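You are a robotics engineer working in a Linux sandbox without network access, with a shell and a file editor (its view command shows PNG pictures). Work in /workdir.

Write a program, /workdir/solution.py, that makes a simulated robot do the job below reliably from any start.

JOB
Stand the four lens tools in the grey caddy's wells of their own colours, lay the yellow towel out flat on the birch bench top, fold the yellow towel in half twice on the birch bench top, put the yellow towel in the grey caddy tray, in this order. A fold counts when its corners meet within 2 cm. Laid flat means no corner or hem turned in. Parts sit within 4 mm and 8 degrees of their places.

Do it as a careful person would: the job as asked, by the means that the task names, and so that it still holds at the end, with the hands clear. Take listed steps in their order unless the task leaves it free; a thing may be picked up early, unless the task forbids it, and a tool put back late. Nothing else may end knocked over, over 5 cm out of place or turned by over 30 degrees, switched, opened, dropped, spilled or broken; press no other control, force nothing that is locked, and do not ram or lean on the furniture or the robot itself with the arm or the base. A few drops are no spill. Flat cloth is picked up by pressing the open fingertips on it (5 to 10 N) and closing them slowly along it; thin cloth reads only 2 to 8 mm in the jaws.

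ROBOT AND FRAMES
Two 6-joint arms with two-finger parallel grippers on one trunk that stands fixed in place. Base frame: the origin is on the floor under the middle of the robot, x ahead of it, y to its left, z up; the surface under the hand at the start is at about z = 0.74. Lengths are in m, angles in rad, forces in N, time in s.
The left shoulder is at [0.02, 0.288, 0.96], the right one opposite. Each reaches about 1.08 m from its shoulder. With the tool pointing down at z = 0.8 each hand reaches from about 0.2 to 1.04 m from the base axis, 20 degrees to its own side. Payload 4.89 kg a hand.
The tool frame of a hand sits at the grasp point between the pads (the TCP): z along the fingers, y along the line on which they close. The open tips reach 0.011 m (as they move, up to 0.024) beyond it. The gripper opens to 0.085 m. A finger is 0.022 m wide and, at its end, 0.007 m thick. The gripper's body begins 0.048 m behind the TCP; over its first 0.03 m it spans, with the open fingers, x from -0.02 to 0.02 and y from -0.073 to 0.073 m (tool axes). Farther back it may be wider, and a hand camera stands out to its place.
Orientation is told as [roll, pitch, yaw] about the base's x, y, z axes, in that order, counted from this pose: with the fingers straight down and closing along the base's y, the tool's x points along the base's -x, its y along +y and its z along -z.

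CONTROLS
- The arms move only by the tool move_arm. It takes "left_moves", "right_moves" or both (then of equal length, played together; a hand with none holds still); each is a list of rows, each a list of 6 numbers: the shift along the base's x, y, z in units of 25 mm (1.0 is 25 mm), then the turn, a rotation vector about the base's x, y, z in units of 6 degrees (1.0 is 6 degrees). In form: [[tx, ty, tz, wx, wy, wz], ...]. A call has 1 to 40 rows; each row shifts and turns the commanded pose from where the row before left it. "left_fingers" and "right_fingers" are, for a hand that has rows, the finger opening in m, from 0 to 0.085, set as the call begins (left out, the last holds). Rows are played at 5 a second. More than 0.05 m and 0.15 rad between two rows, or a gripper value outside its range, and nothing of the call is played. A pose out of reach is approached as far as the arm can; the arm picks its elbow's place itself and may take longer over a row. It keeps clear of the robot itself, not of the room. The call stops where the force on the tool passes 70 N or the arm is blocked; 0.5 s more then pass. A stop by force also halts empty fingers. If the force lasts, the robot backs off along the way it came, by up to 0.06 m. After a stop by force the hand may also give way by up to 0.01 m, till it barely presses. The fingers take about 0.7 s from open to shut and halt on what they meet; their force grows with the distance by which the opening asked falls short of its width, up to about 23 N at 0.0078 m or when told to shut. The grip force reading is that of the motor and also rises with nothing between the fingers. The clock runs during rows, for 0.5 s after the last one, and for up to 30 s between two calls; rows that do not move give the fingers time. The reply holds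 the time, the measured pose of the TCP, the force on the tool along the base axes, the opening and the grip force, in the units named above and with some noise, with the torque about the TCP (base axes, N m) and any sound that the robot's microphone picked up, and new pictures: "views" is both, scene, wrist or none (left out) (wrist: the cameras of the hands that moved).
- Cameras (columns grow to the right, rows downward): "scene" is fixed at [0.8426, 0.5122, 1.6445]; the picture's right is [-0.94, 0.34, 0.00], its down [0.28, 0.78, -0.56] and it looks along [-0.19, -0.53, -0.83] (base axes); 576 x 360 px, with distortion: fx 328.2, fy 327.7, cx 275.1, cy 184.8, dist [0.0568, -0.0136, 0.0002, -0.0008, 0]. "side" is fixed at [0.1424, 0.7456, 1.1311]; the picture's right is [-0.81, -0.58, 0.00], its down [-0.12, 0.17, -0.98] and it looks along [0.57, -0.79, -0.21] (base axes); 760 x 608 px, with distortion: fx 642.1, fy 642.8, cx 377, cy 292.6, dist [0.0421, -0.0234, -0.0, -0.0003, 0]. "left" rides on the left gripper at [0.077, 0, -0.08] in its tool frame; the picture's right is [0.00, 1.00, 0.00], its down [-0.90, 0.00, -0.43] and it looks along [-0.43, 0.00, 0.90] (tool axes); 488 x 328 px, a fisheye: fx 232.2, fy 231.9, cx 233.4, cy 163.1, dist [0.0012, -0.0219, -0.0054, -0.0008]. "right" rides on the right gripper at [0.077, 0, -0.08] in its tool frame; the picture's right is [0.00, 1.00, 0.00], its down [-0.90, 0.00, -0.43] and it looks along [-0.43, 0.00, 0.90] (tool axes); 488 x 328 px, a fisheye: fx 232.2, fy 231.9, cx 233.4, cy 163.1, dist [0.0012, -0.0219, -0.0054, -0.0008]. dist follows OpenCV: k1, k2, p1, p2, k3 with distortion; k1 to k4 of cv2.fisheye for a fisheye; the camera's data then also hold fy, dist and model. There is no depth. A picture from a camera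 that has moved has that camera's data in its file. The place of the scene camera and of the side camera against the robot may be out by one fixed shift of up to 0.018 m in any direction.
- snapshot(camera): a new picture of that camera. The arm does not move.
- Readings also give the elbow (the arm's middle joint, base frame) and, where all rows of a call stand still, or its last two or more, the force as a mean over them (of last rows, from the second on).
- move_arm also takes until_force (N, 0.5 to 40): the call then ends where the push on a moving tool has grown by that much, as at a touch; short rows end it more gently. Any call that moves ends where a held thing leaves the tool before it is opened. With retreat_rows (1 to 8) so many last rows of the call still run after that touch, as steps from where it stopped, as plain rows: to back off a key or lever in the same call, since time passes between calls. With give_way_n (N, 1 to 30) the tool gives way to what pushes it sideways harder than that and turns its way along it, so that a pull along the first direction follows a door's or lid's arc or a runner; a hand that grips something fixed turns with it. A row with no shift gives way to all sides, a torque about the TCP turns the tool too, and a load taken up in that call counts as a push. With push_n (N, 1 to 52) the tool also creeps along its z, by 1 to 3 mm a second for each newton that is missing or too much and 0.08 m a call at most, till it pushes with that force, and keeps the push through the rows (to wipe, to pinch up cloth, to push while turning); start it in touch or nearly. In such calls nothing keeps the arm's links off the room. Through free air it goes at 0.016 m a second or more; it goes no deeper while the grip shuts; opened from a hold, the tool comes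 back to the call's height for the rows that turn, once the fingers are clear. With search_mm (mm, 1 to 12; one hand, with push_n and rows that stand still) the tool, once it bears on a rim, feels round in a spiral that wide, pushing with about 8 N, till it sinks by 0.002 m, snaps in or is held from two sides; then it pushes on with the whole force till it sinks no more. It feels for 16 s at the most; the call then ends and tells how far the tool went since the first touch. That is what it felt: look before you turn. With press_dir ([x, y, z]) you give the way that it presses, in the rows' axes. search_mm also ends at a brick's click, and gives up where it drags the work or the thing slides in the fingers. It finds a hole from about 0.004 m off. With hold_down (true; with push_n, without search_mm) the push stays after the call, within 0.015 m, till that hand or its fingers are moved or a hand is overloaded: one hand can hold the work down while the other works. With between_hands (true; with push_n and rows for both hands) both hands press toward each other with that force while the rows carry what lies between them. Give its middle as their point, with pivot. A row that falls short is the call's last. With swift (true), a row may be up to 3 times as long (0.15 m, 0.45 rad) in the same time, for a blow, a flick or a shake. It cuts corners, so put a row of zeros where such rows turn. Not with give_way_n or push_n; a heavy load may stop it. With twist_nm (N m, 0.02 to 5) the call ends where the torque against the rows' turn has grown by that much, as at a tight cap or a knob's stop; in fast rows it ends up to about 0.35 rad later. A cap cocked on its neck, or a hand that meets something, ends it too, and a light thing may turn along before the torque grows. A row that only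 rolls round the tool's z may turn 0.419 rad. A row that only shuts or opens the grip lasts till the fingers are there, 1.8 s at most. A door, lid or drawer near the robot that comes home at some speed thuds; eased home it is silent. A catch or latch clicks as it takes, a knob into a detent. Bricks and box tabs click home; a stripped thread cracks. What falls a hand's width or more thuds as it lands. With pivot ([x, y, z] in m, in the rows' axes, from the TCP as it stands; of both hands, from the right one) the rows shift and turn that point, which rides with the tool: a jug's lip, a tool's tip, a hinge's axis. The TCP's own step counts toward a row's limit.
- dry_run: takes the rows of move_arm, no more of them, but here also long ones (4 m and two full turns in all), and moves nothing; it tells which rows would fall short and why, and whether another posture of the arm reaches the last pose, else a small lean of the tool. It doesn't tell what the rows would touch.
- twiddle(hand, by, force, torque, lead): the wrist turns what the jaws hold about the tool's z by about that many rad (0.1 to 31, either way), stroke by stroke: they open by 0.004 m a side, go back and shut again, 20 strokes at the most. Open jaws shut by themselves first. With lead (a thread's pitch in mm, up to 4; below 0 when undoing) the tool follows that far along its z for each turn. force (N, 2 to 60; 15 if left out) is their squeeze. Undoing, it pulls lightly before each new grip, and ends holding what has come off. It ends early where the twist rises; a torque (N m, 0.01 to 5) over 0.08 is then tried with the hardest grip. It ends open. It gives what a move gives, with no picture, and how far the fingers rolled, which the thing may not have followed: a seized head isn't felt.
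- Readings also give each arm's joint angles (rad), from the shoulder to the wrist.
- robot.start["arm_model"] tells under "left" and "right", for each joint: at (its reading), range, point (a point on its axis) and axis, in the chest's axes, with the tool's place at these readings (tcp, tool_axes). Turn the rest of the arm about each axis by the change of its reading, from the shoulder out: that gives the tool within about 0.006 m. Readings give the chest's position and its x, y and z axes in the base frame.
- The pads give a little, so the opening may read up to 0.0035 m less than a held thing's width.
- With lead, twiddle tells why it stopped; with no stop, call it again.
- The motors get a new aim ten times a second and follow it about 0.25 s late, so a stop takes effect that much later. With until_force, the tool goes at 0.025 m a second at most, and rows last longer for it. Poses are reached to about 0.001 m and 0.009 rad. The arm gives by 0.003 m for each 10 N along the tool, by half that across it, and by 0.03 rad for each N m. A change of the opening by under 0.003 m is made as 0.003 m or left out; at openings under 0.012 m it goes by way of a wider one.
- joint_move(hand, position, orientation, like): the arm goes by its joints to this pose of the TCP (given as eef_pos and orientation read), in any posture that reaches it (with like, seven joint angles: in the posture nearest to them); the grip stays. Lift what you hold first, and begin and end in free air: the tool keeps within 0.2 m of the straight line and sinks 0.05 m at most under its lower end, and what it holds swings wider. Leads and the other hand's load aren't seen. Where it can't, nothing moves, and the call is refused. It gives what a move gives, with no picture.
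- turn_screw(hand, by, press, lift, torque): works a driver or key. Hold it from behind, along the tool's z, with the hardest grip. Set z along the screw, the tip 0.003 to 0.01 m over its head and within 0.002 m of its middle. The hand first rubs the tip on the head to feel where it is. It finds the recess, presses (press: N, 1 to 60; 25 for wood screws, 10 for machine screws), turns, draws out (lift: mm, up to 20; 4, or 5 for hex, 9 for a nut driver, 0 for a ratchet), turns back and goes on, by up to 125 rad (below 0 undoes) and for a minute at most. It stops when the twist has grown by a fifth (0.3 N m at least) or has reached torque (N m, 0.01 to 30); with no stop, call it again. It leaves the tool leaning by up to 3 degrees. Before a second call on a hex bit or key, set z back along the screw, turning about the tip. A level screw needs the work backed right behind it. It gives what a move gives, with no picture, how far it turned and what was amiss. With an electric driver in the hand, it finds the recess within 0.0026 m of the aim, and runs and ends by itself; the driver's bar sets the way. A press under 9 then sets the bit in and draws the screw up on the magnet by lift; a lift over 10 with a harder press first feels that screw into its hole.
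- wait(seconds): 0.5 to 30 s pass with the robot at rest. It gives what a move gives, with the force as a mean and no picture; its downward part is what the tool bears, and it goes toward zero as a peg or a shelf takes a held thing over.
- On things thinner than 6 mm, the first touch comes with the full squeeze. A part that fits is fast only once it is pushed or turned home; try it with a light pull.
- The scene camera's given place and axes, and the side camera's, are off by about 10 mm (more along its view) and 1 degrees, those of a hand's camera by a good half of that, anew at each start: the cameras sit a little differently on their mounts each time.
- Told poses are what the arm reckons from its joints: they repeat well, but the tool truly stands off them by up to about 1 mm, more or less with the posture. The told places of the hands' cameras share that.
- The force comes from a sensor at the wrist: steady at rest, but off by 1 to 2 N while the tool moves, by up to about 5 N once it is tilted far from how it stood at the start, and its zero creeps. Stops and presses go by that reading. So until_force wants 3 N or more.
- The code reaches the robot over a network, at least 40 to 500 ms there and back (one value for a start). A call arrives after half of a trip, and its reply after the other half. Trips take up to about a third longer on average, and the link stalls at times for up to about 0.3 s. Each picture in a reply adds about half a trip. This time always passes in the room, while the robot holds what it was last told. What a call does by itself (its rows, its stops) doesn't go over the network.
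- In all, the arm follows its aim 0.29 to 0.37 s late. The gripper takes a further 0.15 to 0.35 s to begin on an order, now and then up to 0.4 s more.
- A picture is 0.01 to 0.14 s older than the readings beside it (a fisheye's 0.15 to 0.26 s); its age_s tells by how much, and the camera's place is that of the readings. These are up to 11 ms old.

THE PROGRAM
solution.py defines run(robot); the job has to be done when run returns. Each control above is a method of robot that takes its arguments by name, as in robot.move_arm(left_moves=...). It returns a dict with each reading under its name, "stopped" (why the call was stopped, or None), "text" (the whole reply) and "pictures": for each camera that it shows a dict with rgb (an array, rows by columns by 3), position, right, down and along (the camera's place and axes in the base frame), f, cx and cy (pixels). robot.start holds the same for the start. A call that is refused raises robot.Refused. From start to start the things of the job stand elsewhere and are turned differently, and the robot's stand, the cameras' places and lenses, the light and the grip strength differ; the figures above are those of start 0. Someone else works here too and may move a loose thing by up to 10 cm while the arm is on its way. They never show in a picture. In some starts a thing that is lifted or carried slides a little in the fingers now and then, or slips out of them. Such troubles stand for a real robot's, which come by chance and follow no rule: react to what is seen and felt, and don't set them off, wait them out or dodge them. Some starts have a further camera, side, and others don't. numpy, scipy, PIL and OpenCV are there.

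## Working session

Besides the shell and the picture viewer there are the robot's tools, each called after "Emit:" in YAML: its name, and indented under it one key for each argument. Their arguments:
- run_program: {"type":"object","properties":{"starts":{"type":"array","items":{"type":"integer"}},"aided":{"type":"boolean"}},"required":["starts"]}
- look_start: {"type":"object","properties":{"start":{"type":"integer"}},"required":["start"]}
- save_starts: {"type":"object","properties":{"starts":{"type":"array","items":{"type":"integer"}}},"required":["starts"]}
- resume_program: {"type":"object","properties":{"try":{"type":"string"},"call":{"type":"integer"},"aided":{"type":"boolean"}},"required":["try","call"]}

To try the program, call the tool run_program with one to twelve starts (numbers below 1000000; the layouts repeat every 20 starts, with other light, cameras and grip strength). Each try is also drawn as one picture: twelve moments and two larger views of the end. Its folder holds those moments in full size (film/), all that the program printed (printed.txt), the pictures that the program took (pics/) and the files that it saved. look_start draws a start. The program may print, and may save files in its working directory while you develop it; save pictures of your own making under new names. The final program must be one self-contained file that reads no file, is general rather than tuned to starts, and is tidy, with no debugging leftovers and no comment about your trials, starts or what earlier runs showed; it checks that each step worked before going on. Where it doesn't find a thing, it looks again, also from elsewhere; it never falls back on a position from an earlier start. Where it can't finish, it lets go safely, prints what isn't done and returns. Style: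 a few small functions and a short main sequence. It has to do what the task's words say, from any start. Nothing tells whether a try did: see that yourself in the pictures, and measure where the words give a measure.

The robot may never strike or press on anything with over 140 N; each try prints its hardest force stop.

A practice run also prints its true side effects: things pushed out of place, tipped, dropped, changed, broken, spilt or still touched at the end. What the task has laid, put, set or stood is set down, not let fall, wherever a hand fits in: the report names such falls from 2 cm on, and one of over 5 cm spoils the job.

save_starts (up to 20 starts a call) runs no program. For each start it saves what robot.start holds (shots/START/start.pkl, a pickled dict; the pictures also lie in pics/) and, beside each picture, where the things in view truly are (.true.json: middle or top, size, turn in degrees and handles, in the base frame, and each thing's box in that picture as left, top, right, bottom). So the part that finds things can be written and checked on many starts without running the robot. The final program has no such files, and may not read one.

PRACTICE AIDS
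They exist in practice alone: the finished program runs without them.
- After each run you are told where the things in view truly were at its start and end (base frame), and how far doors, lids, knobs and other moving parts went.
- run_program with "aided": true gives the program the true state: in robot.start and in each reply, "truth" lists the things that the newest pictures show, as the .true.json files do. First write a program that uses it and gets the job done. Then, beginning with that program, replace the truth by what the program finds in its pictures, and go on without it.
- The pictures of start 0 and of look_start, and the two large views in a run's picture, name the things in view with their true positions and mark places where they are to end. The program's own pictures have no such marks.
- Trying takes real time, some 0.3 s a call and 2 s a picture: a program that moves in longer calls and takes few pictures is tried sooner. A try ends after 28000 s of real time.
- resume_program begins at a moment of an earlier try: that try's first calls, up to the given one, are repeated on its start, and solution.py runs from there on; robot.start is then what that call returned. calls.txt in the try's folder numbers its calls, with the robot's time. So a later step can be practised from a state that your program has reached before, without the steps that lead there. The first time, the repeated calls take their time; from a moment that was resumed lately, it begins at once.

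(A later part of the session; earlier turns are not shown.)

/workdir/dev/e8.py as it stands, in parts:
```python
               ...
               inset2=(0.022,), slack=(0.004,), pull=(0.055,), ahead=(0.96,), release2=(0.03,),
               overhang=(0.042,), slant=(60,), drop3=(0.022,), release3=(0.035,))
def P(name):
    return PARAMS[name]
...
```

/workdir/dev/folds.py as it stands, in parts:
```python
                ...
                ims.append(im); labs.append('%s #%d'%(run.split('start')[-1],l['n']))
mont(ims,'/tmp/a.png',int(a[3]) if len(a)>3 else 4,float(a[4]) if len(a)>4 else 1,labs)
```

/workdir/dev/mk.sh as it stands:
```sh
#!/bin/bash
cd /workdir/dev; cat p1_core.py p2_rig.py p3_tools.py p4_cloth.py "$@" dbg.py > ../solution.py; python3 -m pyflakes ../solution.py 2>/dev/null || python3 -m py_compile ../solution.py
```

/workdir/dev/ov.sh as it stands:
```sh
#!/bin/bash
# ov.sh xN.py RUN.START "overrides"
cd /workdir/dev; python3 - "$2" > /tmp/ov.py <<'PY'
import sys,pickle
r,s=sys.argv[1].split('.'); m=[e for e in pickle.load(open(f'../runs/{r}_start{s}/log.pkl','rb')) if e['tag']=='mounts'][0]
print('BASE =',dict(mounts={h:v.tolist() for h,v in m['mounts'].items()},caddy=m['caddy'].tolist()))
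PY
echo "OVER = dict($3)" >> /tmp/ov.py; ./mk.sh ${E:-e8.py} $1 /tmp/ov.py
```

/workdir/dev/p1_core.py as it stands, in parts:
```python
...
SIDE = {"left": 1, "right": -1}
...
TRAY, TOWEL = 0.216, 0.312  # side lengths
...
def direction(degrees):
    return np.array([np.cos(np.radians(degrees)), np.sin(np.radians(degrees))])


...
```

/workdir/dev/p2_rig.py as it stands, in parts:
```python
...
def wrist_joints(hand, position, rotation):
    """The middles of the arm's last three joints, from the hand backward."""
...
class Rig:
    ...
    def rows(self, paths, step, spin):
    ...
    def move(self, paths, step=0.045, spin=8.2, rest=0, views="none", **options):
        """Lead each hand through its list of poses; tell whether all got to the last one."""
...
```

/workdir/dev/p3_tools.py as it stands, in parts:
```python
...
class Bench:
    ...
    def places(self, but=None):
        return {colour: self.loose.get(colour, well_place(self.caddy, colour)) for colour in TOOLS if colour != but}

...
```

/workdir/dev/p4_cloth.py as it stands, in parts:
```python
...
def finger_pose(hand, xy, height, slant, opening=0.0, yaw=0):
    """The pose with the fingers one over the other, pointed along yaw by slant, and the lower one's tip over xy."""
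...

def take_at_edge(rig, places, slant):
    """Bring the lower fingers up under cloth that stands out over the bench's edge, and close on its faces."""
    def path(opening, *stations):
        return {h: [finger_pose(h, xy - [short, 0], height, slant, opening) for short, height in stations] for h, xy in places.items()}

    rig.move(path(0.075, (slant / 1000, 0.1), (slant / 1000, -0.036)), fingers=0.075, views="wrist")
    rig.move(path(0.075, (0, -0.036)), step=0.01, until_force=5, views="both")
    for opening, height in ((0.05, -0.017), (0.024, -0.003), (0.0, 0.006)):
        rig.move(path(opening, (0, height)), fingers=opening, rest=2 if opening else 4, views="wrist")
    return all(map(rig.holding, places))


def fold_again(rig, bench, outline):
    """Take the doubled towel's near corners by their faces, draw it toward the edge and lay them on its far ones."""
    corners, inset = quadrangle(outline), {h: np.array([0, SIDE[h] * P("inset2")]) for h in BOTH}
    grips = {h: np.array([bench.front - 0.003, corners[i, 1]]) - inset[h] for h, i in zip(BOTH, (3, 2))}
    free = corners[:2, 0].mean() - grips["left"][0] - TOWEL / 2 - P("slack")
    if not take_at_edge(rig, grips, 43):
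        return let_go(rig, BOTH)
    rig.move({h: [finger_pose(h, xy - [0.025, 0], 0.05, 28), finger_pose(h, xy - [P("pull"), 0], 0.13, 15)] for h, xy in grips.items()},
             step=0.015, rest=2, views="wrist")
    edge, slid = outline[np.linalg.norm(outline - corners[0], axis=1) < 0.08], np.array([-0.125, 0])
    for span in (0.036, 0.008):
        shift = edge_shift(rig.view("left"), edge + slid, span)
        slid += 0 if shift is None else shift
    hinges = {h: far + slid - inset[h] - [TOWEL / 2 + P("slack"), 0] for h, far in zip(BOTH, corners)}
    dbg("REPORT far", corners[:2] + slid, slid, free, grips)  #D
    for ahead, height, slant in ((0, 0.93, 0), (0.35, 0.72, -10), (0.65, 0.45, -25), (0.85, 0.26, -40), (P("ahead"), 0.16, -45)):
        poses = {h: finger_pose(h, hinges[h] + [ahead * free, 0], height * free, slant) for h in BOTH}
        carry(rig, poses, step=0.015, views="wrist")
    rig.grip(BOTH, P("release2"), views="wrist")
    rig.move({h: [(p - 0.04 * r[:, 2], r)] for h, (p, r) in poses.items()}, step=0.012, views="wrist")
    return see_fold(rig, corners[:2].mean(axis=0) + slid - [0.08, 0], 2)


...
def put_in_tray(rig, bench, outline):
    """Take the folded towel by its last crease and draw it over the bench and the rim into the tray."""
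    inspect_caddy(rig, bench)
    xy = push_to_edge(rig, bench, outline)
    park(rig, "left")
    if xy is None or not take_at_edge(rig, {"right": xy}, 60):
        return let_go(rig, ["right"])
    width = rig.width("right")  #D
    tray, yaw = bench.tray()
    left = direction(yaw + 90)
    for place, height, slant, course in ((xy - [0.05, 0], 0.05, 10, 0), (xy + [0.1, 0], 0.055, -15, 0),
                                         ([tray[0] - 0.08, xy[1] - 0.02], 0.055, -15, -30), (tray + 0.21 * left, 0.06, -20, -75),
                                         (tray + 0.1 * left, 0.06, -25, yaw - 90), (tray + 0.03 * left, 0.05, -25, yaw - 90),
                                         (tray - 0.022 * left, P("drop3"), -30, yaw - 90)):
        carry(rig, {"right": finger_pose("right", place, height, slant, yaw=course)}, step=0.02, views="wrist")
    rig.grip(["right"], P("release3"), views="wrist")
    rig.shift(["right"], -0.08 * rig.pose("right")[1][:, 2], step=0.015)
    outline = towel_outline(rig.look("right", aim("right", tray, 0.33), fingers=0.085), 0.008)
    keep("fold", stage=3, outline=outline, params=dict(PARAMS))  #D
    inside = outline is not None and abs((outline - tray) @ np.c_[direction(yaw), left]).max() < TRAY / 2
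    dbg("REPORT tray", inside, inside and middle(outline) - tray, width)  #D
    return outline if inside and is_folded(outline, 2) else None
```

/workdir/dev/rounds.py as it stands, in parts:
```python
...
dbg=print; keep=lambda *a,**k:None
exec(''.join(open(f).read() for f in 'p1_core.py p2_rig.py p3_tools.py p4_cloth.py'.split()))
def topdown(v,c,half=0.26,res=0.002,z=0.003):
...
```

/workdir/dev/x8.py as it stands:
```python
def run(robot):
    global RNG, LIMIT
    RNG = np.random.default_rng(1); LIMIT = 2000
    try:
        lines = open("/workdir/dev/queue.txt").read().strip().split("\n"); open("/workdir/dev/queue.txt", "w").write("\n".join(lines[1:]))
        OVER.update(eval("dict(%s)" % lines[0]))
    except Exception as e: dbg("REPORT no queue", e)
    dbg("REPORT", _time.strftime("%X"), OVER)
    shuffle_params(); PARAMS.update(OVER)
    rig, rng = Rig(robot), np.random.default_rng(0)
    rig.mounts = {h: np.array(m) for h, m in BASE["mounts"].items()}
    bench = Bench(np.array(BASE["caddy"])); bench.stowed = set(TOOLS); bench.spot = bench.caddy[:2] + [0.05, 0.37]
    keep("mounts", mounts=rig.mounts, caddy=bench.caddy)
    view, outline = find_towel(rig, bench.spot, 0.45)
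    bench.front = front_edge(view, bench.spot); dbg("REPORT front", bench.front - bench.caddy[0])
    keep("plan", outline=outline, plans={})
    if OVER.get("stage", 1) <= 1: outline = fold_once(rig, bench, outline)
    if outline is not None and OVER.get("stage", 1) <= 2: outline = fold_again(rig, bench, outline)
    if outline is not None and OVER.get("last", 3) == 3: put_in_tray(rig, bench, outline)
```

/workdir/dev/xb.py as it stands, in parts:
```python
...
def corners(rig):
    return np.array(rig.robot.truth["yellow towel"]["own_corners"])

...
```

```bash
cd /workdir/dev; cat > body.py <<'EOF'
import pickle,re,numpy as np,ik
dbg=print; keep=lambda *a,**k:None
exec(''.join(open(f).read() for f in 'p1_core.py p2_rig.py p3_tools.py p4_cloth.py'.split()))
R=pickle.load(open('../runs/043_start18/dry.pkl','rb')); rows=[]
for (front,h,y,slant,yaw),t in R.items():
    m=re.search(r'short: row ([\d, ]+) \(row \d+: ([^;]*); short by ([\d.]+)',t); bad=[int(a) for a in m[1].split(',')] if m else []
    xy=np.array([front-0.003,y]); Y=-SIDE[h]*yaw; back=slant/1000*direction(Y)
    poses=[finger_pose(h,xy-back,0.1,slant,0.075,Y),finger_pose(h,xy-back,-0.036,slant,0.075,Y),finger_pose(h,xy,-0.036,slant,0.075,Y),finger_pose(h,xy,0.006,slant,0,Y)]
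    for i,p in enumerate(poses,1):
        if not bad or i<=bad[0] or i not in bad:
            J=np.array(wrist_joints(h,*p))*[1,SIDE[h],1]; rows.append((i in bad,J,front,h,y,slant,yaw,i))
pickle.dump(rows,open('/tmp/body.pkl','wb'))
import matplotlib; matplotlib.use('Agg'); import matplotlib.pyplot as plt
f,ax=plt.subplots(2,3,figsize=(15,9))
for j in range(3):
    for b,c in ((False,'g'),(True,'r')):
        P_=np.array([r[1][j] for r in rows if r[0]==b]); ax[0,j].plot(P_[:,1],P_[:,0],c+'.'); ax[1,j].plot(P_[:,2],P_[:,0],c+'.')
    ax[0,j].grid(); ax[1,j].grid()
plt.tight_layout(); plt.savefig('/tmp/a.png',dpi=80)
EOF
python3 body.py
```

```text
Traceback (most recent call last):
  File "/workdir/dev/body.py", line 13, in <module>
    import matplotlib; matplotlib.use('Agg'); import matplotlib.pyplot as plt
    ^^^^^^^^^^^^^^^^^
ModuleNotFoundError: No module named 'matplotlib'
```

```bash
cd /workdir/dev; python3 - <<'PY'
s=open('body.py').read(); s=s[:s.index('import matplotlib')]
s+='''im=np.full((900,1500,3),255,np.uint8)
for j in range(3):
    for k,(a,o) in enumerate(((1,-0.25),(2,0.7))):
        f=lambda u,x:(int(j*500+(u-o)*(550 if k==0 else 900)),int(k*450+430-x*1100))
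        for x in (0,0.1,0.2,0.3): cv2.line(im,f(o,x),f(o+(0.85 if k==0 else 0.5),x),(200,200,200))
        for u in np.arange(np.ceil(o*10)/10,o+(0.86 if k==0 else 0.51),0.1): cv2.line(im,f(u,0),f(u,0.35),(200,200,200)); cv2.putText(im,'%.1f'%u,f(u-0.02,-0.012),0,0.4,0)
        for b in (False,True):
            for r in rows:
                if r[0]==b: cv2.circle(im,f(r[1][j][a],r[1][j][0]),2,(0,0,255) if b else (0,160,0),-1)
cv2.imwrite('/tmp/a.png',im)
'''
open('body.py','w').write(s)
PY
python3 body.py
```

```text
(no output)
```

View /tmp/a.png

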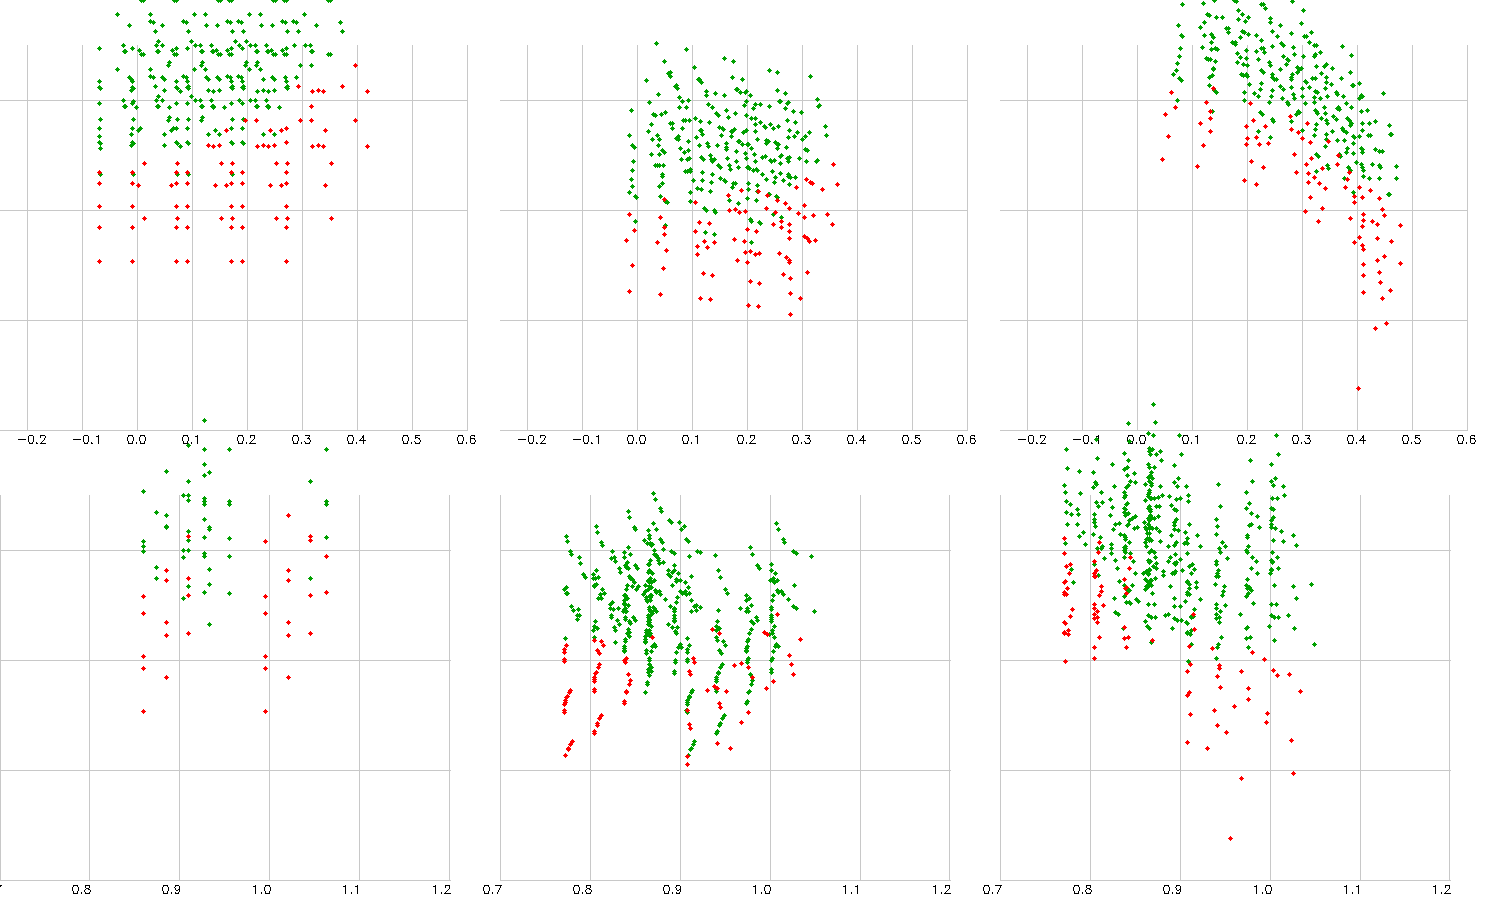

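```bash
cd /workdir/dev; mkdir -p old/v13; cp p*.py e8.py old/v13/; python3 - <<'PY'
s=open('p4_cloth.py').read()
old=s[s.index("def take_at_edge"):s.index("def fold_again")]
new='''def take_at_edge(rig, places, slant, overhang):
    """Bring the lower fingers up under cloth that stands out over the bench's edge, and close on its faces."""
    def poses(opening, short, lift=0.0, slant=slant):
        height = lift + min(0.015 - opening * np.sin(np.radians(slant)), 0.008)
        return {h: [finger_pose(h, xy - [short, 0], height, slant, opening)] for h, xy in places.items()}

    rig.move(poses(0.085, overhang + 0.008, 0.1, 15), fingers=0.085)
    rig.move(poses(0.085, overhang + 0.008), views="wrist")
    rig.move(poses(0.085, 0), step=0.01, until_force=5, views="both")
    for opening in (0.055, 0.028, 0.0):
        rig.move(poses(opening, P("arc") * opening * overhang / 0.055), fingers=opening, rest=2 if opening else 4, views="wrist")
    return all(map(rig.holding, places))


'''
s=s.replace(old,new)
s=s.replace('take_at_edge(rig, grips, 43)','take_at_edge(rig, grips, P("slant2"), P("overhang1"))').replace('take_at_edge(rig, {"right": xy}, 60)','take_at_edge(rig, {"right": xy}, P("slant"), P("overhang"))')
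s=s.replace('''    free = corners[:2, 0].mean() - grips["left"][0] - TOWEL / 2 - P("slack")\n''','')
s=s.replace('''    hinges = {h: far''','''    free = corners[:2, 0].mean() + slid[0] - grips["left"][0] + 0.123 - TOWEL / 2 - P("slack")
    hinges = {h: far''')
s=s.replace("finger_pose(h, xy - [0.025, 0], 0.05, 28)","finger_pose(h, xy - [0.025, 0], 0.05, 25)")
open('p4_cloth.py','w').write(s)
s=open('e8.py').read()
s=s.replace("slant=(60,)","slant=(37,), slant2=(35,), arc=(0.3,)")
open('e8.py','w').write(s)
PY
./mk.sh e8.py; python3 mock.py 0.753 0.3 1 | tail -5; printf 'stage=2,arc=0.3\nstage=3,arc=0.0\n' > queue.txt; ./ov.sh x8.py 021.8 "stage=2"
```

```text
done
```

Emit:
resume_program:
  try: "037_start8"
  call: 152
  aided: true

```text
start 8: the program ran to its end; ended at 506 s after 41 calls; force stops 0; side effects: none; picture: runs/044_start8/film.png
truly, at the start (base frame, m): blue spray bottle middle [0.616, -0.183, 0.787], turned 16.0 degrees; red blower middle [0.58, 0.147, 0.796], turned 15.0 degrees; green swab tube middle [0.636, -0.287, 0.78], turned -158.0 degrees; orange brush middle [0.598, -0.082, 0.781], turned -56.0 degrees; yellow towel middle [0.769, 0.212, 0.759], its own corners [[0.795, 0.225, 0.745], [0.88, 0.221, 0.757], [0.708, 0.121, 0.741], [0.648, 0.191, 0.741]], 26% lying open; birch bench top top [0.902, 0.35, 0.74], turned -90.0 degrees; grey caddy tray top [0.845, -0.15, 0.744], turned -90.0 degrees; grey caddy middle [0.817, -0.15, 0.753], turned -90.0 degrees; teal t-shirt middle [0.792, 0.563, 0.784], its own corners (two of the hem, then the upper outer ends) [[0.698, 0.555, 0.743], [0.802, 0.581, 0.742], [0.711, 0.434, 0.752], [0.723, 0.622, 0.741]], the middle of its top edge [0.902, 0.531, 0.745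], 12% lying open
truly, at the end (base frame, m): blue spray bottle middle [0.704, -0.067, 0.791], turned 16.0 degrees; red blower middle [0.705, -0.127, 0.8], turned -30.0 degrees; green swab tube middle [0.642, -0.171, 0.753], turned -147.0 degrees; orange brush middle [0.704, -0.237, 0.785], turned -63.0 degrees; yellow towel middle [0.85, -0.14, 0.75], its own corners [[0.914, -0.059, 0.745], [0.926, -0.078, 0.75], [0.921, -0.063, 0.745], [0.925, -0.091, 0.747]], 22% lying open; birch bench top top [0.902, 0.35, 0.74], turned -90.0 degrees; grey caddy tray top [0.845, -0.15, 0.744], turned -90.0 degrees; grey caddy middle [0.817, -0.15, 0.753], turned -90.0 degrees; teal t-shirt middle [0.792, 0.563, 0.784], its own corners (two of the hem, then the upper outer ends) [[0.698, 0.555, 0.743], [0.802, 0.581, 0.742], [0.711, 0.434, 0.752], [0.723, 0.622, 0.741]], the middle of its top edge [0.902, 0.531, 0.745], 12% lying open
```

Emit:
resume_program:
  try: "040_start8"
  call: 168
  aided: true

```text
start 8: the program ran to its end; ended at 508 s after 26 calls; force stops 0; side effects: none; picture: runs/045_start8/film.png
truly, at the start (base frame, m): blue spray bottle middle [0.616, -0.183, 0.787], turned 16.0 degrees; red blower middle [0.58, 0.147, 0.796], turned 15.0 degrees; green swab tube middle [0.636, -0.287, 0.78], turned -158.0 degrees; orange brush middle [0.598, -0.082, 0.781], turned -56.0 degrees; yellow towel middle [0.769, 0.212, 0.759], its own corners [[0.795, 0.225, 0.745], [0.88, 0.221, 0.757], [0.708, 0.121, 0.741], [0.648, 0.191, 0.741]], 26% lying open; birch bench top top [0.902, 0.35, 0.74], turned -90.0 degrees; grey caddy tray top [0.845, -0.15, 0.744], turned -90.0 degrees; grey caddy middle [0.817, -0.15, 0.753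], turned -90.0 degrees; teal t-shirt middle [0.792, 0.563, 0.784], its own corners (two of the hem, then the upper outer ends) [[0.698, 0.555, 0.743], [0.802, 0.581, 0.742], [0.711, 0.434, 0.752], [0.723, 0.622, 0.741]], the middle of its top edge [0.902, 0.531, 0.745], 12% lying open
truly, at the end (base frame, m): blue spray bottle middle [0.704, -0.067, 0.791], turned 16.0 degrees; red blower middle [0.705, -0.127, 0.8], turned -30.0 degrees; green swab tube middle [0.642, -0.171, 0.753], turned -147.0 degrees; orange brush middle [0.704, -0.237, 0.785], turned -63.0 degrees; yellow towel middle [0.847, -0.154, 0.748], its own corners [[0.916, -0.07, 0.747], [0.92, -0.073, 0.747], [0.919, -0.075, 0.745], [0.918, -0.088, 0.745]], 26% lying open; birch bench top top [0.902, 0.35, 0.74], turned -90.0 degrees; grey caddy tray top [0.845, -0.15, 0.744], turned -90.0 degrees; grey caddy middle [0.817, -0.15, 0.753], turned -90.0 degrees; teal t-shirt middle [0.792, 0.563, 0.784], its own corners (two of the hem, then the upper outer ends) [[0.698, 0.555, 0.743], [0.802, 0.581, 0.742], [0.711, 0.434, 0.752], [0.723, 0.622, 0.741]], the middle of its top edge [0.902, 0.531, 0.745], 12% lying open
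```

```bash
cd /workdir/dev; ls; wc -l p1_core.py p2_rig.py p3_tools.py p4_cloth.py e8.py; cat e8.py; cat mk.sh
```

```text
base.py
body.py
c1.py
c2.py
c3.py
c4.py
c5.py
cstat.py
dbg.py
e1.py
e2.py
e3.py
e4.py
e5.py
e6.py
e7.py
e8.py
fe.py
fl.py
folds.py
ik.py
inhand.py
last.sh
mk.sh
mock.py
old
ov.sh
p1_core.py
p2_rig.py
p3_tools.py
p4_cloth.py
pk.py
pstat.py
queue.txt
rounds.py
rstat.py
seq.py
show.py
st.py
t1.py
t2.py
t3.py
wstat.py
x1.py
x2.py
x3.py
x4.py
x5.py
x6.py
x7.py
x8.py
xb.py
xc.py
xd.py
zoom.py
  183 p1_core.py
  109 p2_rig.py
  322 p3_tools.py
  535 p4_cloth.py
   40 e8.py
 1189 total


ROUNDS, LIMIT = 24, 560
PARAMS = {}
CHOICES = dict(sweep=(0.2,), wipe=(0.02,), height=(0.004,), release=(0.06,), along=(0.025,), inset=(0.012,), opening=(0.056,), low=(0.27, 0.32), end=(0.15,), drag=(5,), pad=(0.02,), over=(0.07,), spread=(0.005,), level=(0.003,), frame=(15,),
               inset1=(0.018,), opening1=(0.045,), force1=(7,), drop1=(0.008,), release1=(0.025,), overhang1=(0.028,), short=(0.008,),
               inset2=(0.022,), slack=(0.004,), pull=(0.055,), ahead=(0.96,), release2=(0.03,),
               overhang=(0.042,), slant=(37,), slant2=(35,), arc=(0.3,), drop3=(0.022,), release3=(0.035,))
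def P(name):
    return PARAMS[name]
def shuffle_params():
    PARAMS.update({k: v[RNG.integers(len(v))] for k, v in CHOICES.items()})
def check_time(rig):
    if rig.state["t"] > LIMIT: raise GiveUp("time")
def spread(folds):
    t = _Spy.it.truth.get("yellow towel")
    if not t: return None
    c = np.array(t["own_corners"]); d = sorted(round(1000 * np.linalg.norm(a - b)) for a, b in itertools.combinations(c, 2))
    return "TRUE", (d[:2] if folds == 1 else d), t["top_z"]
def finish(rig, bench, outline):
    outline = fold_once(rig, bench, outline)
    outline = outline if outline is None else fold_again(rig, bench, outline)
    return outline is not None and put_in_tray(rig, bench, outline) is not None
def run(robot):
    global RNG
    RNG = np.random.default_rng(int(1e4 * abs(sum(robot.start["left_eef_pos"]) + 7 * sum(robot.start["right_eef_pos"]))) + SEED)
    shuffle_params()
    rig, rng = Rig(robot), np.random.default_rng(0)
    try:
        bench = survey(rig)
        stow_tools(rig, bench)
        keep("mounts", mounts=rig.mounts, caddy=bench.caddy)
        while True:
            check_time(rig)
            if finish(rig, bench, spread_towel(rig, bench, rng)):
                break
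        inspect_caddy(rig, bench)
    except GiveUp as e:
        dbg("GIVEUP", e)
SEED = 2
#!/bin/bash
cd /workdir/dev; cat p1_core.py p2_rig.py p3_tools.py p4_cloth.py "$@" dbg.py > ../solution.py; python3 -m pyflakes ../solution.py 2>/dev/null || python3 -m py_compile ../solution.py
```

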